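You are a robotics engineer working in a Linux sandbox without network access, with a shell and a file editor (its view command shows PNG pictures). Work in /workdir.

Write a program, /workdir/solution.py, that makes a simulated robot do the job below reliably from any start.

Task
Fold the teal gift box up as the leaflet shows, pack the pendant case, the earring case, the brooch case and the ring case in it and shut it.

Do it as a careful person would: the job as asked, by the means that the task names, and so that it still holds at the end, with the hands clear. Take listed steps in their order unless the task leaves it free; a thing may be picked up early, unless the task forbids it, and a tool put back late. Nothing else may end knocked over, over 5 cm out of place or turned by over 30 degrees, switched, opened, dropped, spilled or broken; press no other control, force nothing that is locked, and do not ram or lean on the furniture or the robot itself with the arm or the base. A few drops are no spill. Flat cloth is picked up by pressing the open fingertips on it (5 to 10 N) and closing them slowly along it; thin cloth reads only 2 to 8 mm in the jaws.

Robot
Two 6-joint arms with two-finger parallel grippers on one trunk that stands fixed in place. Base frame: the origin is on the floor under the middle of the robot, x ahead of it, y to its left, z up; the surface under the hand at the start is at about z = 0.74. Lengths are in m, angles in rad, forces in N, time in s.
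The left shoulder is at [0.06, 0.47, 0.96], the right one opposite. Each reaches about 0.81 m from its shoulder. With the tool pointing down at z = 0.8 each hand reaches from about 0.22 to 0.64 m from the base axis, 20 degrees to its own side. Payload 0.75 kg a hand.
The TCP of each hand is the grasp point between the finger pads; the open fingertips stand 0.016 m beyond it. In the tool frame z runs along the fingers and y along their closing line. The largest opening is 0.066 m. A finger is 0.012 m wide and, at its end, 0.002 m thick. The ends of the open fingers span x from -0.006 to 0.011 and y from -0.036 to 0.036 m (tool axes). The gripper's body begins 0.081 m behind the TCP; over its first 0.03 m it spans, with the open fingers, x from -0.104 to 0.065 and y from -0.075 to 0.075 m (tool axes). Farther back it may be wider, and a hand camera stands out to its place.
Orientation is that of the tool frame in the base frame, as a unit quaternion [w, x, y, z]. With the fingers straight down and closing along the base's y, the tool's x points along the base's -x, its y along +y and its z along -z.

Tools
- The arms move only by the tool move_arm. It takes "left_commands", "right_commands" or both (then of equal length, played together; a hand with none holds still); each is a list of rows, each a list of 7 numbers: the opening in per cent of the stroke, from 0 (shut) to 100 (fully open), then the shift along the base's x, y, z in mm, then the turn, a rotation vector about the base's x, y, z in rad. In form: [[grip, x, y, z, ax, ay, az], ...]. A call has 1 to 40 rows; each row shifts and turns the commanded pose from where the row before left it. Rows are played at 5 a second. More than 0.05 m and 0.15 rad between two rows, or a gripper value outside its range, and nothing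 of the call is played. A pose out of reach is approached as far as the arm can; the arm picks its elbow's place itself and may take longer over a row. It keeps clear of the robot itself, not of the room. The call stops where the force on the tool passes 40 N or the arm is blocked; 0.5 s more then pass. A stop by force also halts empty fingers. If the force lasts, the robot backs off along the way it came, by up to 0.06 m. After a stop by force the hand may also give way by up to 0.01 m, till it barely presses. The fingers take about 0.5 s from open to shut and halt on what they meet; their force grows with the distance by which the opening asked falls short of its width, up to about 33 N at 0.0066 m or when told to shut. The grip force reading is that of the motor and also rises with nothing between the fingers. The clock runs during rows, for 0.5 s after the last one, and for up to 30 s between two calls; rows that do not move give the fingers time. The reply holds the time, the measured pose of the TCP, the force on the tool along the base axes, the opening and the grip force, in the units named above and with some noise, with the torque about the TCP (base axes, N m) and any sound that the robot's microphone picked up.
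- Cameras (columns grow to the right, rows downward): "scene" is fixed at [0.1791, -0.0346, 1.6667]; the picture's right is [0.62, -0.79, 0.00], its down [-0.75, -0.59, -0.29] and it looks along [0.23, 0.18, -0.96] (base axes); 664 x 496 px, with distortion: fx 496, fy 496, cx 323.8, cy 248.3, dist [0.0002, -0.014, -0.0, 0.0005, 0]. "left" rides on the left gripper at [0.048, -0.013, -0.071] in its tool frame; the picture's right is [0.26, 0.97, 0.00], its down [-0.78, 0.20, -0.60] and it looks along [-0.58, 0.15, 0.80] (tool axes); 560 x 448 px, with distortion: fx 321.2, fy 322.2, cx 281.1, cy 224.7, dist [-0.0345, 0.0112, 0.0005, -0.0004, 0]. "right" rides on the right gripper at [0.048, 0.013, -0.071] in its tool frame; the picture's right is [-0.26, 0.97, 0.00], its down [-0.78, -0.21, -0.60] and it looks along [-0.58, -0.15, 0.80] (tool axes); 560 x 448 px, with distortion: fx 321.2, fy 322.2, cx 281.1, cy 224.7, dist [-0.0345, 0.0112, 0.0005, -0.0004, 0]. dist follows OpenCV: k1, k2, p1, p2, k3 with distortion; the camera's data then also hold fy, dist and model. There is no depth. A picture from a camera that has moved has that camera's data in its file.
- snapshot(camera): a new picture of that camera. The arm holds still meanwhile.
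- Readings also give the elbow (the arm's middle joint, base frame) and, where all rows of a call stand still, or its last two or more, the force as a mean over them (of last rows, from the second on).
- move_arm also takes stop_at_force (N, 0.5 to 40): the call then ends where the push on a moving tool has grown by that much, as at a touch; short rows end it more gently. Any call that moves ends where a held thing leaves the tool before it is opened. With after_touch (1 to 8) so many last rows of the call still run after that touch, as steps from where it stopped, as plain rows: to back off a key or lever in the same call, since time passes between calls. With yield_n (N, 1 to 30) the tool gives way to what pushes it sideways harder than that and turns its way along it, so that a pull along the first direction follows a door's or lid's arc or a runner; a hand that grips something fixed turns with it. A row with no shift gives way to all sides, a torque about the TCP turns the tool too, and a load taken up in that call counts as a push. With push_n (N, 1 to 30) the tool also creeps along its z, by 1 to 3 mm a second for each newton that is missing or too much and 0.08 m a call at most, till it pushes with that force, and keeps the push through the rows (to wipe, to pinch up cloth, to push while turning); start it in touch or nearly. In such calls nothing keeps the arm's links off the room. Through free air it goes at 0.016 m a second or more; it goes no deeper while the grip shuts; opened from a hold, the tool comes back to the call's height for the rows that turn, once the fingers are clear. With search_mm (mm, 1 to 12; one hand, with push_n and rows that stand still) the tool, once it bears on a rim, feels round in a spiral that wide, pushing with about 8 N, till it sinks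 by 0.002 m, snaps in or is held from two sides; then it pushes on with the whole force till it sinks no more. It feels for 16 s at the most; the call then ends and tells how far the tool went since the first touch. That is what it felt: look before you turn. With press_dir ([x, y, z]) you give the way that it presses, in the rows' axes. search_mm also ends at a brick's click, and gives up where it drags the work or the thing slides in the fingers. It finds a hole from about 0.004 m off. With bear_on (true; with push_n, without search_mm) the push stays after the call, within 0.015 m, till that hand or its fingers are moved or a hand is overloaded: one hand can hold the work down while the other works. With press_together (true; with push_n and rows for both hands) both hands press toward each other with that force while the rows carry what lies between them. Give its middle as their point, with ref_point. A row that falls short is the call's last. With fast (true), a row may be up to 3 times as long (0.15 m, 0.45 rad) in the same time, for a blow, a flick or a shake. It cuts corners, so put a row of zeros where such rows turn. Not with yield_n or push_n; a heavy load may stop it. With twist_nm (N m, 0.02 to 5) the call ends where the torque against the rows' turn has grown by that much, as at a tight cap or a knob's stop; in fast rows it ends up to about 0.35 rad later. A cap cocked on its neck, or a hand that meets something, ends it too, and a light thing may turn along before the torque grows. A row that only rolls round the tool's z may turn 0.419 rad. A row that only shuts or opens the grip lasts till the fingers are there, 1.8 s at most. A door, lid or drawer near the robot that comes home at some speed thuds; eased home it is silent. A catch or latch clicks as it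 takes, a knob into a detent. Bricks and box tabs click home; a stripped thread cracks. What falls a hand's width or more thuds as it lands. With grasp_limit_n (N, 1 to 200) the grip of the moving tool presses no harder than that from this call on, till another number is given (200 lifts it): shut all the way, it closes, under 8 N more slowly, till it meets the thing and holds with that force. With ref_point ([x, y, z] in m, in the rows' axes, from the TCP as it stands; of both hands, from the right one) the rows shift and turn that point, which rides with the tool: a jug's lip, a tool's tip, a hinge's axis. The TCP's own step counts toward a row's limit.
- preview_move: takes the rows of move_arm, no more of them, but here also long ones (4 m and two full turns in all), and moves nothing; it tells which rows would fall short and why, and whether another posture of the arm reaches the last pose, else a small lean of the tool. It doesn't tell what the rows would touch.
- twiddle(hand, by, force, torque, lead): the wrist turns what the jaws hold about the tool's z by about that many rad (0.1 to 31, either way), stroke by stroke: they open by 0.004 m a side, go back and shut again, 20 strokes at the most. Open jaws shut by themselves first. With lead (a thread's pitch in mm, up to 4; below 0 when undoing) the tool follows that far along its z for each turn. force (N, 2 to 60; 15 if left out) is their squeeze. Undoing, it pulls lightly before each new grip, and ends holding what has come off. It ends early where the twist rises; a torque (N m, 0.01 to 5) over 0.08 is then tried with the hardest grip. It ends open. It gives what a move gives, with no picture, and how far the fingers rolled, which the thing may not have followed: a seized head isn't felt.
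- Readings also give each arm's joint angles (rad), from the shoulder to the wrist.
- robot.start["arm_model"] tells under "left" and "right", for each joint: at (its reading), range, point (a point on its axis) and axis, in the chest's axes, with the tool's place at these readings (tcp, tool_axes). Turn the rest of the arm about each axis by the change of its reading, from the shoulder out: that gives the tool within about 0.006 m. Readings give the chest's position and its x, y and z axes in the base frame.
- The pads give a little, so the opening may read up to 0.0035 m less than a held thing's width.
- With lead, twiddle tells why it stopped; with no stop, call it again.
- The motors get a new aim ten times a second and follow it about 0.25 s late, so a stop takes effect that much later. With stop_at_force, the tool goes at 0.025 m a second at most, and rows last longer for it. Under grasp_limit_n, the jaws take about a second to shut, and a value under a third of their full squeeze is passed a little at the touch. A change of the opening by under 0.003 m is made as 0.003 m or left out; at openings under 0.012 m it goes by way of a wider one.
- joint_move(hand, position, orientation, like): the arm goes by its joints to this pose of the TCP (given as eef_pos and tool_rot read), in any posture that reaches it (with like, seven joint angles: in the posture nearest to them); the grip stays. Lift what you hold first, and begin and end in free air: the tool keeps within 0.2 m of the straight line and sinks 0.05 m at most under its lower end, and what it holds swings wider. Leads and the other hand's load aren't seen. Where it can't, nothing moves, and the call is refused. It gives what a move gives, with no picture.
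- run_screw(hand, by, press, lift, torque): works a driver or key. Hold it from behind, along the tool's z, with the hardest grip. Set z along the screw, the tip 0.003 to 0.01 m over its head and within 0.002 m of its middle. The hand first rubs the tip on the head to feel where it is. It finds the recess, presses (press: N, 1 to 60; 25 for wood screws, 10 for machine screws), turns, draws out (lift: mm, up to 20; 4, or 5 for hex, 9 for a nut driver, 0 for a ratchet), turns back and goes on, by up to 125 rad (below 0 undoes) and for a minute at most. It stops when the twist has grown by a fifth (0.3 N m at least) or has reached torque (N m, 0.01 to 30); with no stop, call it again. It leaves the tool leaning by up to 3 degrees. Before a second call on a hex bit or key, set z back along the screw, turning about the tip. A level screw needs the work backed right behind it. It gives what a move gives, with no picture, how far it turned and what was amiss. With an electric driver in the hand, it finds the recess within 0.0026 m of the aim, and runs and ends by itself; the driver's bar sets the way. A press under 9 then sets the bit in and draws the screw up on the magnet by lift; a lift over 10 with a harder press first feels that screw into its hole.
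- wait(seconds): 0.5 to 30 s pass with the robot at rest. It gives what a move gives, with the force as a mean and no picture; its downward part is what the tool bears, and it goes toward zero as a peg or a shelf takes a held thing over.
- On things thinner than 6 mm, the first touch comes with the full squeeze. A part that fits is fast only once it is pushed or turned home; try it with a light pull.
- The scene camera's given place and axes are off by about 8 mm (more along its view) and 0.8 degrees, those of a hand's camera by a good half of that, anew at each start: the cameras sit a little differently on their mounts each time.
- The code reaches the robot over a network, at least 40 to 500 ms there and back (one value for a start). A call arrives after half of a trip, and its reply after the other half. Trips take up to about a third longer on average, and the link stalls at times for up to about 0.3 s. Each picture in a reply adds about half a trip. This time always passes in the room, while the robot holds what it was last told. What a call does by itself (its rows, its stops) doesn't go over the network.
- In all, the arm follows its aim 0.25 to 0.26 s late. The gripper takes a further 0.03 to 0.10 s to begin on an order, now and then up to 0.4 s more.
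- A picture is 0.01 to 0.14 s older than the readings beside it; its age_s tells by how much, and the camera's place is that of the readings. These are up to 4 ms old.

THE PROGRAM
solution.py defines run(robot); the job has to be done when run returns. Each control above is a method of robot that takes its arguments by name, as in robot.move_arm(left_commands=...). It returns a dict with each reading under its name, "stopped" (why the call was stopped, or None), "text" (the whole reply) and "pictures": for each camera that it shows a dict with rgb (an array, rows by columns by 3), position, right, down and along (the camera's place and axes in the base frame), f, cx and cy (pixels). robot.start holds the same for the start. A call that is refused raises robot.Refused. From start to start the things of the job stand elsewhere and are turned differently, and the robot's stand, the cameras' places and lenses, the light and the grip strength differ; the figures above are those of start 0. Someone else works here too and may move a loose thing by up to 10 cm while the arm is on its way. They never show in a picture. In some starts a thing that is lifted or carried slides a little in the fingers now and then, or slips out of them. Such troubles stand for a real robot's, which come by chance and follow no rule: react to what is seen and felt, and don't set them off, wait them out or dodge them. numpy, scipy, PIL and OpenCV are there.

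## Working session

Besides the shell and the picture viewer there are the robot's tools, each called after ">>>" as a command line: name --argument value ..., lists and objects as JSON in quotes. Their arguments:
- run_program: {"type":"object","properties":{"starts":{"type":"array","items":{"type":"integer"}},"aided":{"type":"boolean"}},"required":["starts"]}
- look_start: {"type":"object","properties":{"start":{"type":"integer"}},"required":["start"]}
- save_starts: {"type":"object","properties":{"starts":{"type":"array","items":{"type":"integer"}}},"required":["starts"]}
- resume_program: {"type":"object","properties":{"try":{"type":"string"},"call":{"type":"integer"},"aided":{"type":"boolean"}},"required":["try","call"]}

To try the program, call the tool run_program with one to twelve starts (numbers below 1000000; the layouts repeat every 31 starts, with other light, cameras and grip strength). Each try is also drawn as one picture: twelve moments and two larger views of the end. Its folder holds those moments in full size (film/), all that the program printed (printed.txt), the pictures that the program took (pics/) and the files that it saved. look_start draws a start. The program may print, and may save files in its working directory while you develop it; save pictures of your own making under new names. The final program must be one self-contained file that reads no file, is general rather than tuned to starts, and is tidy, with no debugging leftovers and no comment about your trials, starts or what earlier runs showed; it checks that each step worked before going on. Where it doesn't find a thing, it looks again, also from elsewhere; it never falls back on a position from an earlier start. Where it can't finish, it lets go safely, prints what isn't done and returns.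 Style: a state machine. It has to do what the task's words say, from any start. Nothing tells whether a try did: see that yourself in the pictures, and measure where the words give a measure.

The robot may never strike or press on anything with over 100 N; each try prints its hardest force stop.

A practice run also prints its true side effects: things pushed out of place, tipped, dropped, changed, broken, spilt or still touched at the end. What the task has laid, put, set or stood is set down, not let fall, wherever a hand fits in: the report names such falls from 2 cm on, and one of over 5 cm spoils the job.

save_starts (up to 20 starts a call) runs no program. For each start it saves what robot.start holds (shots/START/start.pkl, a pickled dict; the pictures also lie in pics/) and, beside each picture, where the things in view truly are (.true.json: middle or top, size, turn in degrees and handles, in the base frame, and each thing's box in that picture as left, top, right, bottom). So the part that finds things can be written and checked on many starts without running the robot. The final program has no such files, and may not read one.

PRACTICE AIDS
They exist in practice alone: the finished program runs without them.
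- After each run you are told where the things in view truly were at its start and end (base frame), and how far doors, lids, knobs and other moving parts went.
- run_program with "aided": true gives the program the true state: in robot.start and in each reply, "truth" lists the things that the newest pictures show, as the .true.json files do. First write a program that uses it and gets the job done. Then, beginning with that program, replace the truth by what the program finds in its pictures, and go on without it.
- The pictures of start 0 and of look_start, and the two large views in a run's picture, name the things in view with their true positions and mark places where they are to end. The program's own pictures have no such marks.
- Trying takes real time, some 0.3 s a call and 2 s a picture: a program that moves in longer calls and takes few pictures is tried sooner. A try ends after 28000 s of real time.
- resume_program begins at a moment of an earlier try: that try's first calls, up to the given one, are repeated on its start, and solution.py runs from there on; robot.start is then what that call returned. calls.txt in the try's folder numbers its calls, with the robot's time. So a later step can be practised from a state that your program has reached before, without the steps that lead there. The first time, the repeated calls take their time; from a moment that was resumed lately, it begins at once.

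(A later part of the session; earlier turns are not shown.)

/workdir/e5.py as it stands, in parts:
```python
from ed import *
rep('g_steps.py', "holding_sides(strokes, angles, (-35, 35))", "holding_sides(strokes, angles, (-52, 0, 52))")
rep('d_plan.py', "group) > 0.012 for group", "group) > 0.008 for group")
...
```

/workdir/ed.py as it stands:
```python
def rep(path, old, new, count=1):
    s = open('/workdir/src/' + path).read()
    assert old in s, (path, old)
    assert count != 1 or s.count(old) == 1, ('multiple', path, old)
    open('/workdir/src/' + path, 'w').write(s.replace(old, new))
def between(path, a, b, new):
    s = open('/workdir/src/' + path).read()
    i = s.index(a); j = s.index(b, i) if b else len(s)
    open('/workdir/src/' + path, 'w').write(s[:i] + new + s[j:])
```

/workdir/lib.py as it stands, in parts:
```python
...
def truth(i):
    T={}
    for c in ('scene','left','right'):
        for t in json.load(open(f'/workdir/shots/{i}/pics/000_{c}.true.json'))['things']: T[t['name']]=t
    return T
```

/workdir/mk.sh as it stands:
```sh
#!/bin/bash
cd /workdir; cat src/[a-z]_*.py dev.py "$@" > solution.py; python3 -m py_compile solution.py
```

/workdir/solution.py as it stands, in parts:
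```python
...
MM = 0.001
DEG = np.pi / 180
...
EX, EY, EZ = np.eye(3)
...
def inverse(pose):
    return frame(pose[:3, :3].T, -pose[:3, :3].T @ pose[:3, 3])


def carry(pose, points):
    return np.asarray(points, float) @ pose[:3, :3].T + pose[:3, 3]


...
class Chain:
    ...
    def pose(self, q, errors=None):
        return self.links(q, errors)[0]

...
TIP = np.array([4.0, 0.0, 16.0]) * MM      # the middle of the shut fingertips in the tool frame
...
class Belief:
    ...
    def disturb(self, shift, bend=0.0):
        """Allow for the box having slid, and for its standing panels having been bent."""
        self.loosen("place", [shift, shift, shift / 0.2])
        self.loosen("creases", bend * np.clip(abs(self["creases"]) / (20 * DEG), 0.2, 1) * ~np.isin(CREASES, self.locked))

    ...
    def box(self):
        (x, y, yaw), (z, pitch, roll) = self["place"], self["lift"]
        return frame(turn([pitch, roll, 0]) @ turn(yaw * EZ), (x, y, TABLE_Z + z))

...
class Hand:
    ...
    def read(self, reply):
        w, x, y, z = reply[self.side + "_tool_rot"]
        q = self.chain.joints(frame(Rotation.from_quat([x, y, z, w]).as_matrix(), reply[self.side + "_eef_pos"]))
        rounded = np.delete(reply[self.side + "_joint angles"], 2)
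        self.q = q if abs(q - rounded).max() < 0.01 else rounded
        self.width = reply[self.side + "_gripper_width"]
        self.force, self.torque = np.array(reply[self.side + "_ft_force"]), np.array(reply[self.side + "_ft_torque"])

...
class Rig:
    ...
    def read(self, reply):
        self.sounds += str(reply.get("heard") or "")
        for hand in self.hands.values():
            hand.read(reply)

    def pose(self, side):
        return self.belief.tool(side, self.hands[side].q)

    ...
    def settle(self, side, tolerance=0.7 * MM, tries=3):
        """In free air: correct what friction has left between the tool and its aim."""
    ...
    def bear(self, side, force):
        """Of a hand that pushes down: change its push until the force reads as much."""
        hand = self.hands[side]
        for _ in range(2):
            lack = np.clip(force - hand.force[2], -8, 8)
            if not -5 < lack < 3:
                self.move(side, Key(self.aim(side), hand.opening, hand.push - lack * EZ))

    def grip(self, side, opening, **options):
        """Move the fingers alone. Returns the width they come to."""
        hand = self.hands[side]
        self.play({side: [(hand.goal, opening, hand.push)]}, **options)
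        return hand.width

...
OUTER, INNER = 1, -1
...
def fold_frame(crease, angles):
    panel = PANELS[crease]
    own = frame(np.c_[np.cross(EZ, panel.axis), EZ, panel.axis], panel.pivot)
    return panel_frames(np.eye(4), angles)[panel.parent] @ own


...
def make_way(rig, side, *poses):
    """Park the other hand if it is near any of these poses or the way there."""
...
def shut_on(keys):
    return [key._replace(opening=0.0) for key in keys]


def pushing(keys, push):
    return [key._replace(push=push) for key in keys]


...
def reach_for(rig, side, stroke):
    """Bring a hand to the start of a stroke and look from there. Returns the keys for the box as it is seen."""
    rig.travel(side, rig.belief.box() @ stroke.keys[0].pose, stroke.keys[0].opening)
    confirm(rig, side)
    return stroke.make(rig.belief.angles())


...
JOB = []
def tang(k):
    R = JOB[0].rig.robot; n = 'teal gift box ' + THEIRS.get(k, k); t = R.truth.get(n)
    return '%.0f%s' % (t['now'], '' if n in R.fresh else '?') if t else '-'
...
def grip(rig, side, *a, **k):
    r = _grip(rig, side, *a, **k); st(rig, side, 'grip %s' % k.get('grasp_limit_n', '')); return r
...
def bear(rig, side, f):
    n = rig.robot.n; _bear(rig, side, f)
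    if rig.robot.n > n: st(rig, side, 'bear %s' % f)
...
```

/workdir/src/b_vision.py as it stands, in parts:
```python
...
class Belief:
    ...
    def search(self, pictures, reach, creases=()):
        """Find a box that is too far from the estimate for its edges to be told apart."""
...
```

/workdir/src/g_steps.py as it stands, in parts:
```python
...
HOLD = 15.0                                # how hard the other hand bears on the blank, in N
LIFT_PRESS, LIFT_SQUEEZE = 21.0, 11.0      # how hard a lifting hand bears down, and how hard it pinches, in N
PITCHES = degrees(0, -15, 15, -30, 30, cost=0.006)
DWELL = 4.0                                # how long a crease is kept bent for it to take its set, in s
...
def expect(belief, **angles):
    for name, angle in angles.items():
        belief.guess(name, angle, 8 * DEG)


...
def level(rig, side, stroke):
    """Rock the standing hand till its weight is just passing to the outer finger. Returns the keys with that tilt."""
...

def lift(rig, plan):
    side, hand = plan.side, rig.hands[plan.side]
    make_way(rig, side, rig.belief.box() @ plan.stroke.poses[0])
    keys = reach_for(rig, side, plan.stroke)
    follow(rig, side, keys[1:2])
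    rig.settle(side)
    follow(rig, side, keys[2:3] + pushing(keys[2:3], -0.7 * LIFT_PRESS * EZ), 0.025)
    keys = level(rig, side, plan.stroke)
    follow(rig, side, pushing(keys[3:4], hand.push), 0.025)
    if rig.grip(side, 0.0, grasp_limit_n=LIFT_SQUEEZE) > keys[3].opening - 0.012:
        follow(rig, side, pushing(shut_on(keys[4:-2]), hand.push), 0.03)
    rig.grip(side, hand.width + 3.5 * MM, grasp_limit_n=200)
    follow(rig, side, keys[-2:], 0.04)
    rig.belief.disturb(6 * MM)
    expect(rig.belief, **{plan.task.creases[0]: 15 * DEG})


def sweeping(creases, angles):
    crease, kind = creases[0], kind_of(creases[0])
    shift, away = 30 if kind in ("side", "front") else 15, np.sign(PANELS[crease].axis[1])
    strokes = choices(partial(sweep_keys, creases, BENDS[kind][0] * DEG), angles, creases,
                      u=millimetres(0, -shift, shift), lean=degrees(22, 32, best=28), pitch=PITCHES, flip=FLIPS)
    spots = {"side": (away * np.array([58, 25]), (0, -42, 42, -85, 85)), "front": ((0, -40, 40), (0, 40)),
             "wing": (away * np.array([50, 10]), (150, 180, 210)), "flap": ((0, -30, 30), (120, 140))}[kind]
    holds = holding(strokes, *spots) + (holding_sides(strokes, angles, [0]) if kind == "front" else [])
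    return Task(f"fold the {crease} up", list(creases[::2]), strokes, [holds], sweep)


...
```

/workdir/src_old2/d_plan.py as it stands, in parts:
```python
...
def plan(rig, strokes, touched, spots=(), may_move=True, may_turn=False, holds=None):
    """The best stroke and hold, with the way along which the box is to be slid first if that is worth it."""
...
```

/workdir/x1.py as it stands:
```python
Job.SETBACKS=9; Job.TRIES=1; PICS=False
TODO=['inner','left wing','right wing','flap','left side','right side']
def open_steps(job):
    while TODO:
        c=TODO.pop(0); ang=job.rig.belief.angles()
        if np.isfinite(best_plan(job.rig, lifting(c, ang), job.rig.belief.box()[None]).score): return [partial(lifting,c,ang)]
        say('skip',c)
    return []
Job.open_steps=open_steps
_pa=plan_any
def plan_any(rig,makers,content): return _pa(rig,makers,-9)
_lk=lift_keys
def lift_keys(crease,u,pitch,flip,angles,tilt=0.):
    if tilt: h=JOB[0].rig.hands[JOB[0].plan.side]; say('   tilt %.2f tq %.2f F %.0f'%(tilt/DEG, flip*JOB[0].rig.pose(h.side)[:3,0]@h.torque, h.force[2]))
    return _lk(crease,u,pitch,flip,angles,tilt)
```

>>> run_program --starts '[9,26]' --aided true

```text
start 9: the program ran to its end; ended at 344 s after 153 calls; force stops 0; side effects: none; picture: runs/075_start9/film.png
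truly, at the start (base frame, m): teal gift box middle [0.398, 0.057, 0.741], turned 7.0 degrees; pendant case middle [0.291, -0.178, 0.752], turned -76.0 degrees; teal gift box inside top [0.398, 0.058, 0.743], turned 7.0 degrees; earring case middle [0.305, -0.259, 0.752], turned -86.0 degrees; brooch case middle [0.37, -0.164, 0.752], turned -83.0 degrees; ring case middle [0.384, -0.245, 0.752], turned -72.0 degrees; order tray middle [0.337, -0.21, 0.744], turned -80.0 degrees; polishing cloth middle [0.458, -0.447, 0.756], its own corners [[0.374, -0.413, 0.741], [0.354, -0.495, 0.742], [0.524, -0.445, 0.741], [0.495, -0.322, 0.741]], 32% lying open; teal gift box left side middle [0.293, 0.044, 0.741], turned to 0.0 degrees (shut 90.0, open 0.0); teal gift box left front ear middle [0.303, -0.044, 0.741], turned to -0.0 degrees (shut 90.0, open 0.0); teal gift box left back ear middle [0.283, 0.129, 0.741], turned to 0.0 degrees (shut 90.0, open 0.0); teal gift box front wall middle [0.409, -0.03, 0.741], turned to -0.0 degrees (shut 90.0, open 0.0); teal gift box wall top middle [0.412, -0.053, 0.741], turned to -0.0 degrees (shut 90.0, open 0.0); teal gift box back wall middle [0.388, 0.143, 0.741], turned to -0.0 degrees (shut 90.0, open 0.0); teal gift box inner wall middle [0.414, -0.076, 0.741], turned to 0.0 degrees (shut 90.0, open 0.0); teal gift box left lid wing middle [0.282, 0.214, 0.741], turned to 0.0 degrees (shut 90.0, open 0.0)
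truly, at the end (base frame, m): teal gift box middle [0.401, 0.044, 0.741], turned 8.0 degrees; pendant case middle [0.292, -0.182, 0.752], turned -78.0 degrees; teal gift box inside top [0.4, 0.045, 0.743], turned 8.0 degrees; earring case middle [0.304, -0.263, 0.752], turned -88.0 degrees; brooch case middle [0.371, -0.171, 0.752], turned -85.0 degrees; ring case middle [0.383, -0.252, 0.752], turned -74.0 degrees; folded work t-shirt middle [0.422, 0.541, 0.769], turned -89.0 degrees; polishing cloth middle [0.458, -0.447, 0.756], its own corners [[0.374, -0.413, 0.741], [0.354, -0.495, 0.742], [0.524, -0.445, 0.741], [0.495, -0.322, 0.741]], 32% lying open; teal gift box lid flap middle [0.366, 0.286, 0.744], turned to 7.8 degrees (shut 90.0, open 0.0); folded work t-shirt middle [0.428, 0.533, 0.749], turned -91.0 degrees; order tray middle [0.337, -0.217, 0.744], turned -82.0 degrees; teal gift box lid middle [0.377, 0.21, 0.742], turned to -0.0 degrees (shut 90.0, open 0.0); teal gift box left lid wing middle [0.281, 0.199, 0.744], turned to 9.5 degrees (shut 90.0, open 0.0); teal gift box right lid wing middle [0.471, 0.226, 0.747], turned to 23.7 degrees (shut 90.0, open 0.0); teal gift box back wall middle [0.389, 0.13, 0.742], turned to 0.0 degrees (shut 90.0, open 0.0); teal gift box left back ear middle [0.284, 0.114, 0.746], turned to 0.2 degrees (shut 90.0, open 0.0)
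truly, parts that move: teal gift box left side turns from 90 (shut) to 0 (open) degrees: 0 at the start, 0 to 35.4 on the way, 14.1 at the end; teal gift box left front ear turns from 90 (shut) to 0 (open) degrees: -0 at the start, -0 to 0.2 on the way, 0.2 at the end; teal gift box left back ear turns from 90 (shut) to 0 (open) degrees: 0 at the start, 0 to 0.2 on the way, 0.2 at the end; teal gift box front wall turns from 90 (shut) to 0 (open) degrees: -0 at the start, -0 to 0.7 on the way, 0.7 at the end; teal gift box wall top turns from 90 (shut) to 0 (open) degrees: -0 at the start, -0.1 to -0 on the way, -0.1 at the end; teal gift box back wall turns from 90 (shut) to 0 (open) degrees: -0 at the start, -0.2 to 0.4 on the way, 0 at the end; teal gift box inner wall turns from 90 (shut) to 0 (open) degrees: 0 at the start, 0 to 0 on the way, -0 at the end; teal gift box left lid wing turns from 90 (shut) to 0 (open) degrees: 0 at the start, 0 to 23.6 on the way, 9.5 at the end
Not done: folding the box, packing the pendant case, packing the earring case, packing the brooch case, packing the ring case, shutting the lid.

start 26: the program ran to its end; ended at 274 s after 144 calls; force stops 0; side effects: none; picture: runs/075_start26/film.png
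truly, at the start (base frame, m): teal gift box middle [0.353, 0.188, 0.741], turned -70.0 degrees; pendant case middle [0.444, -0.025, 0.752], turned -77.0 degrees; teal gift box inside top [0.355, 0.189, 0.743], turned -70.0 degrees; earring case middle [0.457, -0.106, 0.752], turned -87.0 degrees; brooch case middle [0.523, -0.012, 0.752], turned -84.0 degrees; ring case middle [0.536, -0.093, 0.752], turned -73.0 degrees; teal gift box back wall middle [0.435, 0.218, 0.741], turned to -0.0 degrees (shut 90.0, open 0.0); teal gift box left side middle [0.317, 0.288, 0.741], turned to 0.0 degrees (shut 90.0, open 0.0); teal gift box front wall middle [0.272, 0.158, 0.741], turned to -0.0 degrees (shut 90.0, open 0.0); teal gift box right side middle [0.39, 0.088, 0.741], turned to 0.0 degrees (shut 90.0, open 0.0); teal gift box left back ear middle [0.398, 0.317, 0.741], turned to 0.0 degrees (shut 90.0, open 0.0); teal gift box right back ear middle [0.471, 0.118, 0.741], turned to 0.0 degrees (shut 90.0, open 0.0); teal gift box wall top middle [0.25, 0.15, 0.741], turned to -0.0 degrees (shut 90.0, open 0.0); teal gift box lid middle [0.511, 0.246, 0.741], turned to -0.0 degrees (shut 90.0, open 0.0); teal gift box left front ear middle [0.234, 0.257, 0.741], turned to -0.0 degrees (shut 90.0, open 0.0); teal gift box inner wall middle [0.228, 0.142, 0.741], turned to 0.0 degrees (shut 90.0, open 0.0)
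truly, at the end (base frame, m): teal gift box middle [0.372, 0.164, 0.742], turned -68.0 degrees; pendant case middle [0.444, -0.025, 0.752], turned -77.0 degrees; teal gift box inside top [0.373, 0.164, 0.743], turned -68.0 degrees; earring case middle [0.457, -0.106, 0.752], turned -87.0 degrees; brooch case middle [0.523, -0.012, 0.752], turned -84.0 degrees; ring case middle [0.536, -0.093, 0.752], turned -73.0 degrees; polishing cloth middle [0.458, -0.347, 0.756], its own corners [[0.374, -0.313, 0.741], [0.354, -0.395, 0.742], [0.524, -0.345, 0.741], [0.495, -0.222, 0.741]], 32% lying open; teal gift box left back ear middle [0.412, 0.294, 0.746], turned to 0.4 degrees (shut 90.0, open 0.0); teal gift box left side middle [0.332, 0.262, 0.746], turned to 13.6 degrees (shut 90.0, open 0.0); teal gift box left lid wing middle [0.494, 0.317, 0.745], turned to 11.7 degrees (shut 90.0, open 0.0); teal gift box left front ear middle [0.251, 0.229, 0.746], turned to -0.0 degrees (shut 90.0, open 0.0); folded work t-shirt middle [0.422, 0.641, 0.769], turned -89.0 degrees; folded work t-shirt middle [0.428, 0.633, 0.749], turned -91.0 degrees; teal gift box back wall middle [0.452, 0.196, 0.742], turned to 0.0 degrees (shut 90.0, open 0.0); teal gift box lid middle [0.528, 0.226, 0.742], turned to -0.1 degrees (shut 90.0, open 0.0); teal gift box front wall middle [0.291, 0.131, 0.742], turned to 0.4 degrees (shut 90.0, open 0.0)
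truly, parts that move: teal gift box back wall turns from 90 (shut) to 0 (open) degrees: -0 at the start, -0.3 to 0.4 on the way, 0 at the end; teal gift box left side turns from 90 (shut) to 0 (open) degrees: 0 at the start, 0 to 36 on the way, 13.6 at the end; teal gift box front wall turns from 90 (shut) to 0 (open) degrees: -0 at the start, -0 to 0.7 on the way, 0.4 at the end; teal gift box right side turns from 90 (shut) to 0 (open) degrees: 0 at the start, 0 to 38.2 on the way, 17.3 at the end; teal gift box left back ear turns from 90 (shut) to 0 (open) degrees: 0 at the start, 0 to 0.4 on the way, 0.4 at the end; teal gift box right back ear turns from 90 (shut) to 0 (open) degrees: 0 at the start, 0 to 0.2 on the way, 0.2 at the end; teal gift box wall top turns from 90 (shut) to 0 (open) degrees: -0 at the start, -0 to -0 on the way, -0 at the end; teal gift box lid turns from 90 (shut) to 0 (open) degrees: -0 at the start, -0.3 to 0.2 on the way, -0.1 at the end
Not done: folding the box, packing the pendant case, packing the earring case, packing the brooch case, packing the ring case, shutting the lid.
```

```bash
cd /workdir && cat runs/075_start*/res.txt | sed -E 's/ +/ /g; s/\[ /[/g; s/0\.2617993877991494/.26/' | cut -c1-120
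```

```text
# left wing (-0.015, 0.0, -1) push [-0. -0. -16.2] q [0.3 0.6 1.8 0. 0.7 -2.5]
 0/0 in [-16.8 0.3] out [33.6 -2.2] blank 0 F [7. 16.] tq 0.33 g 11
 8/8 in [-16.9 0.4] out [33.2 2. ] blank 0 F [5. 14.] tq 0.53 g 10
 17/16 in [-16.8 0.5] out [32.6 6.5] blank 0 F [8. 15.] tq 0.56 g 10
 25/24 in [-16.8 0.9] out [30.9 11.2] blank 0 F [6. 15.] tq 0.48 g 11
 33/30 in [-12.4 1.1] out [28.1 14.2] blank -1 F [6. 14.] tq -0.01 g 7
 42/12 in [-6.3 1.5] out [12.3 9.2] blank -3 F [5. 7.] tq 0.14 g 0
 50/12 in [2.2 1.6] out [2.2 1.6] blank -1 F [4. 3.] tq 0.10 g 1
# right wing (0.0, .26, -1) push [0. -0. -18.9] q [0.7 1. 0.9 -0.3 1.1 1.1]
 0/1 in [-20.2 1.5] out [32.5 -0.5] blank 0 F [1. 18.] tq 0.28 g 11
 8/9 in [-20.5 1.1] out [31.9 3.4] blank 0 F [8. 22.] tq 0.82 g 10
 17/17 in [-20.8 1.3] out [30.6 7.8] blank 0 F [7. 22.] tq 0.87 g 9
 25/5 in [-18.7 1.3] out [12.6 7.9] blank 3 F [-4. 25.] tq 0.40 g 1
 33/5 in [-9.6 1.4] out [-6.1 2.4] blank 12 F [-1. 12.] tq 0.24 g 1
# flap (-0.015, 0.0, 1) push [0. -0. -12.3] q [0.4 1. 1. 0. 1.2 -0.8]
 0/0 in [-20.9 0.5] out [31.8 -2. ] blank 0 F [5. 20.] tq 0.64 g 11
 8/8 in [-21.1 0.6] out [31.4 2.2] blank 0 F [3. 22.] tq 0.90 g 10
 17/0 in [-20.6 0.5] out [27.3 6.2] blank 1 F [1. 23.] tq 0.75 g 1
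 25/0 in [-13.6 0.5] out [8.4 5.1] blank 7 F [-3. 22.] tq 0.47 g 2
 33/0 in [-4.8 0.7] out [-4.8 0.7] blank 16 F [-2. 14.] tq 0.06 g 18
# left side (0.035, 0.0, 1) push [-0. -0. -14.7] q [0.6 0.4 2.1 0. 0.5 0.9]
 0/0 in [-17.2 0.3] out [40.1 -2.3] blank 0 F [9. 20.] tq 0.33 g 11
 8/8 in [-17.4 0.4] out [39.6 3.2] blank 0 F [9. 21.] tq 0.69 g 10
 17/16 in [-17.5 0.5] out [38.3 8.6] blank 0 F [9. 19.] tq 0.64 g 10
 25/24 in [-17.7 0.6] out [36.4 13.9] blank 0 F [7. 18.] tq 0.60 g 10
 33/32 in [-13.9 1.1] out [33.7 18.8] blank 0 F [10. 19.] tq 0.37 g 10
 42/36 in [-9.1 1.6] out [30.9 21.5] blank -1 F [8. 17.] tq 0.05 g 8
 50/34 in [-7.5 2. ] out [23.4 21. ] blank -9 F [9. 14.] tq 0.26 g 11
# right side (-0.035, 0.0, -1) push [-0. -0. -19.] q [0.8 1. 1. -0. 1.1 1.2]
 0/1 in [-20.7 0.7] out [40.3 -1.4] blank 0 F [11. 21.] tq 0.66 g 11
 8/9 in [-20.8 0.7] out [39.8 4. ] blank 0 F [11. 21.] tq 0.84 g 11
 17/18 in [-20.9 0.6] out [38.5 9.8] blank 0 F [11. 21.] tq 0.84 g 9
 25/26 in [-21.2 0.8] out [36.3 15.6] blank 0 F [6. 23.] tq 0.89 g 10
 33/35 in [-21.3 0.8] out [33.2 20.7] blank 0 F [2. 25.] tq 0.81 g 12
 42/38 in [-16.9 1.5] out [27.6 23.2] blank -4 F [6. 14.] tq 0.05 g 6
 50/17 in [-9.1 1.6] out [-3.4 4.9] blank -2 F [-5. 13.] tq -0.02 g 0
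# left wing (0.0, 0.0, -1) push [-0. -0. -9.4] q [0.9 0.4 2.2 -0.1 0.6 -0.6]
 0/0 in [-17.4 2.4] out [31.1 0.4] blank 0 F [5. 14.] tq 0.34 g 9
 8/8 in [-17.4 2.6] out [30.9 4.7] blank -1 F [6. 14.] tq 0.48 g 11
 17/16 in [-17.6 2.4] out [29.8 8.9] blank -1 F [5. 11.] tq 0.52 g 11
 25/24 in [-16.6 2.7] out [28.4 13.1] blank -1 F [6. 13.] tq 0.47 g 10
 33/10 in [-10.3 3.2] out [17.9 12.4] blank -0 F [2. 5.] tq 0.17 g 0
 42/10 in [4.2 7.1] out [4.2 7.1] blank 1 F [4. 1.] tq 0.10 g 19
# right wing (0.015, 0.0, 1) push [-0. -0. -21.7] q [0.5 0.8 1.5 0. 1. -1. ]
 0/1 in [-18.6 1.3] out [34.1 -0.9] blank 0 F [6. 26.] tq 0.81 g 12
 8/10 in [-18.9 1.6] out [33.8 3.9] blank 0 F [6. 26.] tq 0.89 g 11
 17/18 in [-19. 1.6] out [32.7 8.3] blank 0 F [5. 29.] tq 1.03 g 10
 25/27 in [-19. 1.8] out [31.1 13.2] blank 0 F [4. 29.] tq 0.95 g 10
 33/36 in [-18.9 1.9] out [28.6 17.4] blank 0 F [1. 31.] tq 0.86 g 11
 42/45 in [-19.5 2. ] out [25.1 21.3] blank 0 F [2. 28.] tq 0.61 g 10
 50/24 in [-7.2 2.5] out [-5.6 3.4] blank -1 F [-3. 17.] tq -0.01 g 0
# flap (0.0, 0.0, 1) push [-0. -0. -14.7] q [0.5 0.4 2.1 0.1 0.6 0.5]
 0/1 in [-19. 2.] out [30.9 -0.3] blank 0 F [5. 16.] tq 0.34 g 12
 8/9 in [-19.1 2.2] out [30.5 4.3] blank 0 F [6. 17.] tq 0.58 g 11
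 17/17 in [-19.2 2.4] out [29.4 8.9] blank 0 F [7. 13.] tq 0.52 g 10
 25/24 in [-15.1 3.1] out [27.5 12.9] blank 0 F [5. 10.] tq 0.20 g 8
 33/8 in [-5.7 3.4] out [11.6 9. ] blank -2 F [4. 2.] tq 0.13 g 0
# left side (0.035, 0.0, 1) push [-0. -0. -24.4] q [1.1 0.7 1.6 -0. 0.9 2.7]
 0/0 in [-19. 3.] out [41.2 0.6] blank 0 F [2. 21.] tq 0.51 g 12
 8/8 in [-19. 3.] out [40.7 5.9] blank 0 F [2. 16.] tq 0.70 g 10
 17/16 in [-18.9 3. ] out [39.7 11.5] blank 0 F [2. 17.] tq 0.77 g 9
 25/25 in [-19. 3.] out [37.7 17.3] blank 0 F [4. 16.] tq 0.69 g 10
 33/33 in [-14. 3.5] out [34.9 21.6] blank 0 F [6. 16.] tq 0.46 g 9
 42/35 in [-6.3 3.7] out [32.6 23. ] blank -1 F [9. 17.] tq 0.31 g 9
 50/35 in [-2.3 3.4] out [29.3 23.3] blank -3 F [10. 17.] tq 0.29 g 11
# right side (-0.035, -.26, 1) push [-0. -0. -27.5] q [0.6 1. 1. 0.3 1. -1. ]
 0/1 in [-17.6 2.6] out [42.6 0.5] blank 0 F [5. 26.] tq 0.66 g 12
 8/9 in [-17.8 2.8] out [41.9 6.2] blank 0 F [7. 27.] tq 1.12 g 11
 17/17 in [-17.8 2.9] out [40.7 11.7] blank 0 F [5. 28.] tq 1.12 g 10
 25/26 in [-18.1 3.1] out [38.2 17.4] blank 0 F [3. 30.] tq 1.03 g 10
 33/35 in [-18.2 3.2] out [35.3 22.9] blank 0 F [3. 29.] tq 0.83 g 10
 42/43 in [-18.6 3.3] out [31.2 27.3] blank 0 F [1. 29.] tq 0.71 g 9
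 50/43 in [-11.8 4.1] out [25.6 27.6] blank -5 F [9. 20.] tq -0.01 g 10
```

```bash
cd /workdir && python3 - <<'EOF'
from ed import *
between('g_steps.py','def lift(rig, plan)','def sweeping','''def lift(rig, plan):
    side, hand, crease = plan.side, rig.hands[plan.side], plan.task.creases[0]
    make_way(rig, side, rig.belief.box() @ plan.stroke.poses[0])
    keys = reach_for(rig, side, plan.stroke)
    follow(rig, side, keys[1:2])
    rig.settle(side)
    follow(rig, side, keys[2:3] + pushing(keys[2:3], -0.8 * LIFT_PRESS * EZ), 0.025)
    keys = level(rig, side, plan.stroke)
    rig.bear(side, LIFT_PRESS)
    follow(rig, side, pushing(keys[3:4], hand.push), 0.025)
    if rig.grip(side, 0.0, grasp_limit_n=LIFT_SQUEEZE) > keys[3].opening - 0.012:
        push = min(hand.push[2], -0.9 * LIFT_PRESS) * EZ - LIFT_THRUST * fold_frame(crease, {})[:3, 0]
        follow(rig, side, pushing(shut_on(keys[3:-2]), push), 0.03)
    rig.grip(side, hand.width + 3.5 * MM, grasp_limit_n=200)
    follow(rig, side, keys[-2:], 0.04)
    rig.belief.disturb(6 * MM)
    expect(rig.belief, **{crease: 15 * DEG})


''')
rep('g_steps.py','LIFT_PRESS, LIFT_SQUEEZE = 21.0, 11.0      # how hard a lifting hand bears down, and how hard it pinches, in N\n',
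'# How hard a lifting hand bears down, pinches, and pushes toward the hinge, in N.\nLIFT_PRESS, LIFT_SQUEEZE, LIFT_THRUST = 24.0, 10.0, 6.0\n')
EOF
cat x1.py > x3.py && cat >> x3.py <<'EOF'
def res(*a): open('res.txt','a').write(' '.join(str(x) for x in a)+'\n')
_fo=follow
def follow(rig, side, keys, *a, **k):
    keys=list(keys)
    if len(keys)!=7: return _fo(rig, side, keys, *a, **k)
    P=JOB[0].plan; c=P.task.creases[0]; flip=P.stroke.make.args[-1]; h=rig.hands[side]; out=[c,'%.0f'%keys[0].push[2],'q2 %.1f'%h.q[2]]
    for part in [None,keys]:
        try:
            if part: _fo(rig, side, part, *a, **k)
        finally:
            b=rig.robot.truth['teal gift box']
            inv=inverse(rig.belief.box()@fold_frame(c,{})); tips=carry(inv@rig.pose(side),[TIP+flip*f*h.width/2*EY for f in (INNER,OUTER)])*1000
            if part is None: c0=np.array(b['centre'])
            out+=['|',tang(c)+('+'+tang('top') if c=='inner' else ''),'in %.0f'%tips[0,0],'w %.0f'%(h.width*1000),'blank %.0f'%((inv[:3,:3]@(np.array(b['centre'])-c0))[0]*1000),'F',(inv[:3,:3]@h.force)[:2].round(),'tq %.2f'%(flip*rig.pose(side)[:3,0]@h.torque)]
            if part: res(*out)
EOF
./mk.sh x3.py && python3 -c "import ast;ast.parse(open('solution.py').read())"
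```

```text
(no output)
```

>>> run_program --starts '[9,26,8]' --aided true

```text
start 9: the program ran to its end; ended at 305 s after 132 calls; force stops 0; side effects: none; picture: runs/076_start9/film.png
truly, at the start (base frame, m): teal gift box middle [0.398, 0.057, 0.741], turned 7.0 degrees; pendant case middle [0.291, -0.178, 0.752], turned -76.0 degrees; teal gift box inside top [0.398, 0.058, 0.743], turned 7.0 degrees; earring case middle [0.305, -0.259, 0.752], turned -86.0 degrees; brooch case middle [0.37, -0.164, 0.752], turned -83.0 degrees; ring case middle [0.384, -0.245, 0.752], turned -72.0 degrees; order tray middle [0.337, -0.21, 0.744], turned -80.0 degrees; polishing cloth middle [0.458, -0.447, 0.756], its own corners [[0.374, -0.413, 0.741], [0.354, -0.495, 0.742], [0.524, -0.445, 0.741], [0.495, -0.322, 0.741]], 32% lying open; teal gift box left side middle [0.293, 0.044, 0.741], turned to 0.0 degrees (shut 90.0, open 0.0); teal gift box left front ear middle [0.303, -0.044, 0.741], turned to -0.0 degrees (shut 90.0, open 0.0); teal gift box left back ear middle [0.283, 0.129, 0.741], turned to 0.0 degrees (shut 90.0, open 0.0); teal gift box front wall middle [0.409, -0.03, 0.741], turned to -0.0 degrees (shut 90.0, open 0.0); teal gift box wall top middle [0.412, -0.053, 0.741], turned to -0.0 degrees (shut 90.0, open 0.0); teal gift box back wall middle [0.388, 0.143, 0.741], turned to -0.0 degrees (shut 90.0, open 0.0); teal gift box inner wall middle [0.414, -0.076, 0.741], turned to 0.0 degrees (shut 90.0, open 0.0); teal gift box left lid wing middle [0.282, 0.214, 0.741], turned to 0.0 degrees (shut 90.0, open 0.0)
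truly, at the end (base frame, m): teal gift box middle [0.395, 0.059, 0.741], turned 7.0 degrees; pendant case middle [0.291, -0.178, 0.752], turned -76.0 degrees; teal gift box inside top [0.395, 0.06, 0.743], turned 7.0 degrees; earring case middle [0.305, -0.259, 0.752], turned -86.0 degrees; brooch case middle [0.37, -0.164, 0.752], turned -83.0 degrees; ring case middle [0.384, -0.245, 0.752], turned -72.0 degrees; teal gift box lid flap middle [0.364, 0.301, 0.747], turned to 21.0 degrees (shut 90.0, open 0.0); folded work t-shirt middle [0.422, 0.541, 0.769], turned -89.0 degrees; polishing cloth middle [0.458, -0.447, 0.756], its own corners [[0.374, -0.413, 0.741], [0.354, -0.495, 0.742], [0.524, -0.445, 0.741], [0.495, -0.322, 0.741]], 32% lying open; folded work t-shirt middle [0.428, 0.533, 0.749], turned -91.0 degrees; teal gift box lid middle [0.374, 0.225, 0.742], turned to -0.1 degrees (shut 90.0, open 0.0); teal gift box left lid wing middle [0.278, 0.216, 0.746], turned to 19.5 degrees (shut 90.0, open 0.0); order tray middle [0.337, -0.21, 0.744], turned -80.0 degrees; teal gift box right lid wing middle [0.468, 0.24, 0.747], turned to 23.4 degrees (shut 90.0, open 0.0); teal gift box back wall middle [0.384, 0.145, 0.742], turned to 0.1 degrees (shut 90.0, open 0.0); teal gift box left back ear middle [0.28, 0.13, 0.748], turned to 0.2 degrees (shut 90.0, open 0.0)
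truly, parts that move: teal gift box left side turns from 90 (shut) to 0 (open) degrees: 0 at the start, 0 to 48.2 on the way, 19.6 at the end; teal gift box left front ear turns from 90 (shut) to 0 (open) degrees: -0 at the start, -0 to 0.1 on the way, 0.1 at the end; teal gift box left back ear turns from 90 (shut) to 0 (open) degrees: 0 at the start, 0 to 0.2 on the way, 0.2 at the end; teal gift box front wall turns from 90 (shut) to 0 (open) degrees: -0 at the start, -0 to 0.2 on the way, 0.2 at the end; teal gift box wall top turns from 90 (shut) to 0 (open) degrees: -0 at the start, -0 to -0 on the way, -0 at the end; teal gift box back wall turns from 90 (shut) to 0 (open) degrees: -0 at the start, -0.3 to 0.4 on the way, 0.1 at the end; teal gift box inner wall turns from 90 (shut) to 0 (open) degrees: 0 at the start, 0 to 0 on the way, -0 at the end; teal gift box left lid wing turns from 90 (shut) to 0 (open) degrees: 0 at the start, 0 to 48 on the way, 19.5 at the end
Not done: folding the box, packing the pendant case, packing the earring case, packing the brooch case, packing the ring case, shutting the lid.

start 26: the program ran to its end; ended at 274 s after 135 calls; force stops 1, the hardest at 44 N; side effects: none; picture: runs/076_start26/film.png
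truly, at the start (base frame, m): teal gift box middle [0.353, 0.188, 0.741], turned -70.0 degrees; pendant case middle [0.444, -0.025, 0.752], turned -77.0 degrees; teal gift box inside top [0.355, 0.189, 0.743], turned -70.0 degrees; earring case middle [0.457, -0.106, 0.752], turned -87.0 degrees; brooch case middle [0.523, -0.012, 0.752], turned -84.0 degrees; ring case middle [0.536, -0.093, 0.752], turned -73.0 degrees; teal gift box back wall middle [0.435, 0.218, 0.741], turned to -0.0 degrees (shut 90.0, open 0.0); teal gift box left side middle [0.317, 0.288, 0.741], turned to 0.0 degrees (shut 90.0, open 0.0); teal gift box front wall middle [0.272, 0.158, 0.741], turned to -0.0 degrees (shut 90.0, open 0.0); teal gift box right side middle [0.39, 0.088, 0.741], turned to 0.0 degrees (shut 90.0, open 0.0); teal gift box left back ear middle [0.398, 0.317, 0.741], turned to 0.0 degrees (shut 90.0, open 0.0); teal gift box right back ear middle [0.471, 0.118, 0.741], turned to 0.0 degrees (shut 90.0, open 0.0); teal gift box wall top middle [0.25, 0.15, 0.741], turned to -0.0 degrees (shut 90.0, open 0.0); teal gift box lid middle [0.511, 0.246, 0.741], turned to -0.0 degrees (shut 90.0, open 0.0); teal gift box left front ear middle [0.234, 0.257, 0.741], turned to -0.0 degrees (shut 90.0, open 0.0); teal gift box inner wall middle [0.228, 0.142, 0.741], turned to 0.0 degrees (shut 90.0, open 0.0)
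truly, at the end (base frame, m): teal gift box middle [0.344, 0.196, 0.742], turned -72.0 degrees; pendant case middle [0.444, -0.025, 0.752], turned -77.0 degrees; teal gift box inside top [0.345, 0.196, 0.743], turned -72.0 degrees; earring case middle [0.457, -0.106, 0.752], turned -87.0 degrees; brooch case middle [0.523, -0.012, 0.752], turned -84.0 degrees; ring case middle [0.536, -0.093, 0.752], turned -73.0 degrees; teal gift box left back ear middle [0.392, 0.323, 0.748], turned to 0.4 degrees (shut 90.0, open 0.0); teal gift box left side middle [0.311, 0.296, 0.748], turned to 20.0 degrees (shut 90.0, open 0.0); polishing cloth middle [0.458, -0.347, 0.756], its own corners [[0.374, -0.313, 0.741], [0.354, -0.395, 0.742], [0.524, -0.345, 0.741], [0.495, -0.222, 0.741]], 32% lying open; teal gift box left lid wing middle [0.476, 0.34, 0.747], turned to 20.6 degrees (shut 90.0, open 0.0); teal gift box left front ear middle [0.227, 0.268, 0.748], turned to 0.1 degrees (shut 90.0, open 0.0); teal gift box back wall middle [0.426, 0.223, 0.742], turned to -0.0 degrees (shut 90.0, open 0.0); folded work t-shirt middle [0.422, 0.641, 0.769], turned -89.0 degrees; folded work t-shirt middle [0.428, 0.633, 0.749], turned -91.0 degrees; teal gift box lid middle [0.503, 0.249, 0.741], turned to 0.0 degrees (shut 90.0, open 0.0); teal gift box front wall middle [0.261, 0.169, 0.742], turned to 0.4 degrees (shut 90.0, open 0.0)
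truly, parts that move: teal gift box back wall turns from 90 (shut) to 0 (open) degrees: -0 at the start, -0.4 to 0.4 on the way, -0 at the end; teal gift box left side turns from 90 (shut) to 0 (open) degrees: 0 at the start, 0 to 48.9 on the way, 20 at the end; teal gift box front wall turns from 90 (shut) to 0 (open) degrees: -0 at the start, -0 to 0.6 on the way, 0.4 at the end; teal gift box right side turns from 90 (shut) to 0 (open) degrees: 0 at the start, 0 to 5.8 on the way, 5.8 at the end; teal gift box left back ear turns from 90 (shut) to 0 (open) degrees: 0 at the start, 0 to 0.4 on the way, 0.4 at the end; teal gift box right back ear turns from 90 (shut) to 0 (open) degrees: 0 at the start, 0 to 0.1 on the way, 0.1 at the end; teal gift box wall top turns from 90 (shut) to 0 (open) degrees: -0 at the start, -0 to -0 on the way, -0 at the end; teal gift box lid turns from 90 (shut) to 0 (open) degrees: -0 at the start, -0.3 to 0.3 on the way, 0 at the end
Not done: folding the box, packing the pendant case, packing the earring case, packing the brooch case, packing the ring case, shutting the lid (the left hand was stopped: stopped in row 17 (left hand): the force on the tool passed its limit at 44 N (the readings are from after the stop); the commanded pose is now the measured one).

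start 8: the program ran to its end; ended at 260 s after 121 calls; force stops 1, the hardest at 45 N; side effects: none; picture: runs/076_start8/film.png
truly, at the start (base frame, m): teal gift box middle [0.439, 0.128, 0.741], turned -56.0 degrees; pendant case middle [0.464, -0.211, 0.752], turned 92.0 degrees; teal gift box inside top [0.44, 0.128, 0.743], turned -56.0 degrees; earring case middle [0.466, -0.129, 0.752], turned 82.0 degrees; brooch case middle [0.384, -0.209, 0.752], turned 85.0 degrees; ring case middle [0.386, -0.127, 0.752], turned 96.0 degrees; teal gift box front wall middle [0.367, 0.079, 0.741], turned to -0.0 degrees (shut 90.0, open 0.0); teal gift box wall top middle [0.347, 0.066, 0.741], turned to -0.0 degrees (shut 90.0, open 0.0); teal gift box inner wall middle [0.328, 0.054, 0.741], turned to 0.0 degrees (shut 90.0, open 0.0); teal gift box left front ear middle [0.307, 0.167, 0.741], turned to -0.0 degrees (shut 90.0, open 0.0); teal gift box left side middle [0.38, 0.216, 0.741], turned to 0.0 degrees (shut 90.0, open 0.0); teal gift box right front ear middle [0.425, -0.01, 0.741], turned to -0.0 degrees (shut 90.0, open 0.0); teal gift box right side middle [0.498, 0.039, 0.741], turned to 0.0 degrees (shut 90.0, open 0.0); order tray middle [0.425, -0.17, 0.744], turned 88.0 degrees; teal gift box back wall middle [0.511, 0.176, 0.741], turned to -0.0 degrees (shut 90.0, open 0.0); teal gift box left back ear middle [0.452, 0.264, 0.741], turned to 0.0 degrees (shut 90.0, open 0.0)
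truly, at the end (base frame, m): teal gift box middle [0.441, 0.118, 0.741], turned -56.0 degrees; pendant case middle [0.464, -0.211, 0.752], turned 92.0 degrees; teal gift box inside top [0.442, 0.119, 0.743], turned -56.0 degrees; earring case middle [0.466, -0.129, 0.752], turned 82.0 degrees; brooch case middle [0.384, -0.209, 0.752], turned 85.0 degrees; ring case middle [0.386, -0.127, 0.752], turned 96.0 degrees; teal gift box left back ear middle [0.454, 0.253, 0.749], turned to 0.2 degrees (shut 90.0, open 0.0); folded work t-shirt middle [0.522, 0.541, 0.769], turned -89.0 degrees; teal gift box left side middle [0.383, 0.205, 0.749], turned to 22.8 degrees (shut 90.0, open 0.0); folded work t-shirt middle [0.528, 0.533, 0.749], turned -91.0 degrees; polishing cloth middle [0.558, -0.447, 0.756], its own corners [[0.474, -0.413, 0.741], [0.454, -0.495, 0.742], [0.624, -0.445, 0.741], [0.595, -0.322, 0.741]], 32% lying open; teal gift box left lid wing middle [0.53, 0.292, 0.747], turned to 23.7 degrees (shut 90.0, open 0.0); teal gift box left front ear middle [0.309, 0.156, 0.749], turned to 0.1 degrees (shut 90.0, open 0.0); order tray middle [0.425, -0.17, 0.744], turned 88.0 degrees; teal gift box back wall middle [0.513, 0.166, 0.742], turned to 0.1 degrees (shut 90.0, open 0.0); teal gift box lid middle [0.581, 0.212, 0.742], turned to -0.1 degrees (shut 90.0, open 0.0)
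truly, parts that move: teal gift box front wall turns from 90 (shut) to 0 (open) degrees: -0 at the start, -0.1 to -0 on the way, 0 at the end; teal gift box wall top turns from 90 (shut) to 0 (open) degrees: -0 at the start, -0 to 32.5 on the way, 9.9 at the end; teal gift box inner wall turns from 90 (shut) to 0 (open) degrees: 0 at the start, -1.3 to 14.7 on the way, -1.2 at the end; teal gift box left front ear turns from 90 (shut) to 0 (open) degrees: -0 at the start, -0 to 0.1 on the way, 0.1 at the end; teal gift box left side turns from 90 (shut) to 0 (open) degrees: 0 at the start, 0 to 54.1 on the way, 22.8 at the end; teal gift box right front ear turns from 90 (shut) to 0 (open) degrees: -0 at the start, -0 to 0.1 on the way, 0.1 at the end; teal gift box right side turns from 90 (shut) to 0 (open) degrees: 0 at the start, 0 to 0.1 on the way, 0.1 at the end; teal gift box back wall turns from 90 (shut) to 0 (open) degrees: -0 at the start, -0.2 to 0.2 on the way, 0.1 at the end
Not done: folding the box, packing the pendant case, packing the earring case, packing the brooch case, packing the ring case, shutting the lid.
```

```bash
cd /workdir && cat runs/076_start*/res.txt | sed -E 's/ +/ /g; s/\[ /[/g' | cut -c1-150; grep -h "^END" runs/076*/log.txt | cut -c1-250
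```

```text
left wing -24 q2 1.8 | 0 in -18 w 51 blank 0 F [6. 22.] tq 0.46 | 50 in -21 w 46 blank -3 F [10. 19.] tq 0.23
right wing -30 q2 0.8 | 0 in -15 w 48 blank 0 F [4. 23.] tq 0.29 | 47 in -16 w 43 blank -0 F [14. 22.] tq 0.10
flap -32 q2 1.1 | 1 in -17 w 49 blank 0 F [9. 30.] tq 0.88 | 48 in -18 w 44 blank 0 F [9. 32.] tq 0.36
left side -22 q2 2.2 | 0 in -15 w 58 blank 0 F [5. 16.] tq 0.54 | 49 in -15 w 50 blank -3 F [12. 18.] tq 0.14
right side -31 q2 1.4 | 0 in -19 w 57 blank 0 F [10. 29.] tq 0.52 | 6 in -21 w 33 blank -1 F [1. -0.] tq -0.05
inner -27 q2 1.5 | 0+1 in -18 w 59 blank 0 F [2. 25.] tq 0.84 | 15+32 in -19 w 54 blank 0 F [9. 20.] tq 0.28
left wing -31 q2 1.6 | 1 in -20 w 56 blank 0 F [10. 28.] tq 0.87 | 54 in -22 w 49 blank -1 F [11. 24.] tq 0.27
flap -25 q2 0.9 | 1 in -19 w 50 blank 0 F [6. 24.] tq 0.75 | 4 in -15 w 0 blank 6 F [-3. 18.] tq -0.07
left side -36 q2 1.8 | 1 in -20 w 63 blank 0 F [8. 31.] tq 0.79 | 54 in -21 w 56 blank -1 F [12. 28.] tq 0.32
left wing -29 q2 2.2 | 0 in -18 w 49 blank 0 F [4. 29.] tq 0.63 | 48 in -19 w 44 blank 0 F [10. 24.] tq 0.28
right wing -36 q2 1.5 | 1 in -18 w 53 blank 0 F [9. 31.] tq 0.89 | 54 in -19 w 46 blank 0 F [11. 32.] tq -0.12
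flap -30 q2 2.1 | 0 in -19 w 51 blank 0 F [7. 28.] tq 0.72 | 50 in -20 w 45 blank -0 F [10. 24.] tq 0.26
left side -25 q2 1.6 | 0 in -18 w 56 blank 0 F [4. 25.] tq 0.69 | 48 in -19 w 51 blank -1 F [10. 21.] tq 0.27
right side -33 q2 0.9 | 0 in -18 w 60 blank 0 F [13. 30.] tq 0.84 | 52 in -19 w 54 blank 0 F [10. 34.] tq 0.31
END 135 {} ['the left hand was stopped: stopped in row 17 (left hand): the force on the tool passed its limit at 44 N (the readings are from after the stop); the commanded pose is now the measured one'] Ls 20 Rs 6? LF 0 RF 0? LB 0 RB 0? fr 0 top -0? 
END 121 {} [] Ls 23 Rs 0? LF 0 RF 0? LB 0 RB -0? fr 0? top 10? in -1? bk 0 lid -0 Lw 24 Rw 0? flap 4?
END 132 {} [] Ls 20? Rs 22? LF 0? RF 0? LB 0 RB 0 fr 0? top -0? in -0? bk 0 lid -0 Lw 20 Rw 23 flap 21
```

```bash
cd /workdir && python3 - <<'EOF'
from ed import *
rep('g_steps.py','push = min(hand.push[2], -0.9 * LIFT_PRESS) * EZ -','push = np.clip(hand.push[2], -LIFT_PRESS - 6, -LIFT_PRESS + 1) * EZ -')
rep('g_steps.py','= 24.0, 10.0, 6.0','= 22.0, 10.0, 6.0')
EOF
python3 - <<'EOF'
import re,glob,collections,ast
C=collections.Counter()
for f in sorted(glob.glob('/workdir/runs/070_start*/log.txt')):
    L=open(f).read().split('\n')
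    for i,l in enumerate(L):
        m=re.search(r'PLAN \d+s (.*?) (left|right) (-?[\d.]+) \[.*?\] (\[.*\])\s*(\d.*)?$',l)
        if not m: continue
        h=re.findall(r'\(\[(-?\d+), (-?\d+), (-?\d+)\], \[(.*?)\]\)',l)
        if not h or re.search(r'\] \d+ \[',l): continue
        z=int(h[0][2]); t=re.sub('left |right ','',m[1])
        C[t,m[2],'wall' if z>30 else 'floor']+=1
for k in sorted(C): print(k,C[k])
EOF
cat po.py | cut -c1-200; cat PO; grep -n "REACH\|HAND =" src/a_geom.py
```

```text
('crease the inner wall', 'left', 'floor') 1
('crease the inner wall', 'left', 'wall') 4
('crease the inner wall', 'right', 'floor') 2
('fold the back ear in', 'left', 'floor') 6
('fold the back ear in', 'left', 'wall') 13
('fold the flap up', 'right', 'floor') 4
('fold the front ear in', 'left', 'floor') 6
('fold the front ear in', 'left', 'wall') 6
('fold the front ear in', 'right', 'floor') 6
('fold the front up', 'right', 'floor') 8
('fold the inner wall down', 'left', 'wall') 9
('fold the inner wall down', 'right', 'floor') 2
('fold the inner wall down', 'right', 'wall') 1
('fold the side up', 'left', 'floor') 19
('fold the side up', 'right', 'floor') 13
('fold the wing up', 'left', 'floor') 4
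('fold the wing up', 'right', 'floor') 5
('raise the back wall', 'left', 'wall') 5
('shut the lid', 'left', 'wall') 2
# planning only, over layouts, with nominal outcomes
from ck import *
import os
CACHE = {}
def cached(mk):
    if mk.func.__name__ == 'packing': return mk
    ang = mk.args[-1]; key = (mk.func.__name__, mk.args[:-1], tuple(round(a / DEG) for a in ang.values()))
    def f():
        if key not in CACHE: CACHE[key] = mk()
        return CACHE[key]
    return f
def setup(i):
    path = '/tmp/po_%d.pkl' % i
    r = R0(); r.start = lib.start(i); job = Job(r); rig = job.rig; B = rig.belief; room = rig.room
    if not os.path.exists(path):
        pics = [rig.picture(c, r.start) for c in ('left', 'right', 'scene')]
        B.guess('place', find_blank(B, pics), [0.02, 0.02, 0.06]); [B.fit_box(p) for p in pics]
        for p in pics: room.see(B, p)
        G['_find_case'] and None
        T = {**lib.truth(i)}; cases = {}
        for n in CASES:
            if n in T: cases[n] = np.r_[T[n]['centre'][:2], T[n]['yaw'] * DEG]
        ks = list(cases); assert len(ks) >= 3, (i, ks)
        if len(ks) == 3:
            m = [n for n in CASES if n not in cases][0]; N = list(CASES); j = N.index(m); opp = N[3 - j]
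            cases[m] = sum(cases[n] for n in ks if n != opp) - cases[opp]; cases[m][2] = cases[opp][2]
        c = np.mean([p[:2] for p in cases.values()], axis=0); d = cases['earring case'][:2] - cases['pendant case'][:2] + cases['ring case'][:2] - cases['brooch case'][:2]
        loc = carry(inverse(placed([*c, np.arctan2(d[1], d[0])])), room.cells)
        tray = (abs(loc[:, :2]) < 0.08).all(axis=1)
        x, y = room.cells[:, :2].T; ty = T.get('polishing cloth', {}).get('centre', [0.458, -0.37]); 
        room.bare |= (x < ty[0] + 0.17) & (y > ty[1] + 0.13) & (y < ty[1] + 0.8); room.bare &= ~tray
        pickle.dump((B['place'], room.bare, cases), open(path, 'wb'))
    place, room.bare, room.cases = pickle.load(open(path, 'rb')); rig.belief.__init__(); B.guess('place', place, 0.001); room.measure()
    for h in rig.hands.values(): h.chain = B.chains[h.side]
    return job
AFTER = {'side': 82, 'ear': 86, 'wing': 98, 'flap': 65, 'back': 30}
def apply(job, P):
    B = job.rig.belief; n = P.task.name; c = P.task.creases
    def put(**k):
        for a, v in k.items(): B.guess(a, v * DEG, 0.01)
    if n.startswith('lift'): put(**{c[0]: 20}) if c[0] != 'inner' else put(front=8, top=8, inner=14)
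    elif n == 'fold the front up': put(front=38, top=10, inner=14)
    elif n.startswith('crease'): put(front=35, top=14, inner=37)
    elif 'inner wall down' in n: B.lock_front()
    elif n.startswith('pack'): B.packed[n[9:]] = P.stroke.make.args[0]
    elif n.startswith('shut'): put(back=87, lid=94, flap=86)
    else:
        put(**{c[0]: AFTER[kind_of(c[0])]})
        if 'side' in c[0]: put(**{c[0].replace('side', 'front ear'): -8, c[0].replace('side', 'back ear'): -8})
def abbr(n):
    w = n.split(); s = ' '.join(w[2:]).replace(' up', '').replace(' in', '') if w[0] != 'pack' else w[2][:1]
    return {'lift': '^', 'fold': '', 'crease': 'crimp', 'raise': '', 'pack': '+', 'shut': 'shut'}[w[0]] + {'the': ''}.get(s, SHORT.get(s, 'roll' if 'down' in s else 'bk' if 'back' in s else '' if w[0]
def play(i, stop=None, verbose=False):
    job = setup(i); G['JOB'][:] = [job]; rig = job.rig; G['locate'] = lambda *a: None; out = []; hauls = 0; t = time.time(); worst = 1
    for _ in range(60):
        steps = [cached(m) for m in job.open_steps()]
        if not steps: break
        if stop and stop in steps[0]().name: return job
        try: P, way = G['_plan_any'](rig, steps, job.content() if hasattr(job, 'content') else (0.05 if job.hauls == 0 else -1))
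        except Trouble as e: out.append('FAIL ' + str(e)[23:]); break
        if way:
            job.hauls += 1; hauls += 1; out.append('>(%.0f,%.0f,%.0f)' % tuple(way[-1] * (100, 100, 1 / DEG))); rig.belief.guess('place', way[-1], 0.001); continue
        job.hauls = 0; worst = min(worst, P.score)
        if verbose or not P.task.name.startswith(('lift', 'pack')) or P.score < 0.05: out.append('%s%s%.0f' % (abbr(P.task.name), {'left': '<', 'right': '|'}[P.side], 100 * P.score))
        if verbose: print(P.task.name, P.side, round(P.score, 2), [round(float(a), 3) for a in P.stroke.make.args if isinstance(a, (int, float))], [(h.make.func.__name__, np.round(carry(h.poses[-1], T
        apply(job, P)
    job.out = out
    print(i, 'h%d' % hauls, 'min %.0f' % (100 * worst), '%.0fs' % (time.time() - t), ' '.join(out if os.environ.get('V') else out[-2:] if 'FAIL' in out[-1] else []), flush=True)
    return job
if __name__ == '__main__':
    for i in sys.argv[1:]: play(int(i))
#!/bin/bash
cd /workdir; export OMP_NUM_THREADS=1 OPENBLAS_NUM_THREADS=1
python3 po.py $(seq 0 2 30) > po0.txt 2>&1 & python3 po.py $(seq 1 2 30) > po1.txt 2>&1; wait; sort -n po0.txt po1.txt
108:    FORE, HAND, REACH = 0.3, 0.1998, 0.597
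```

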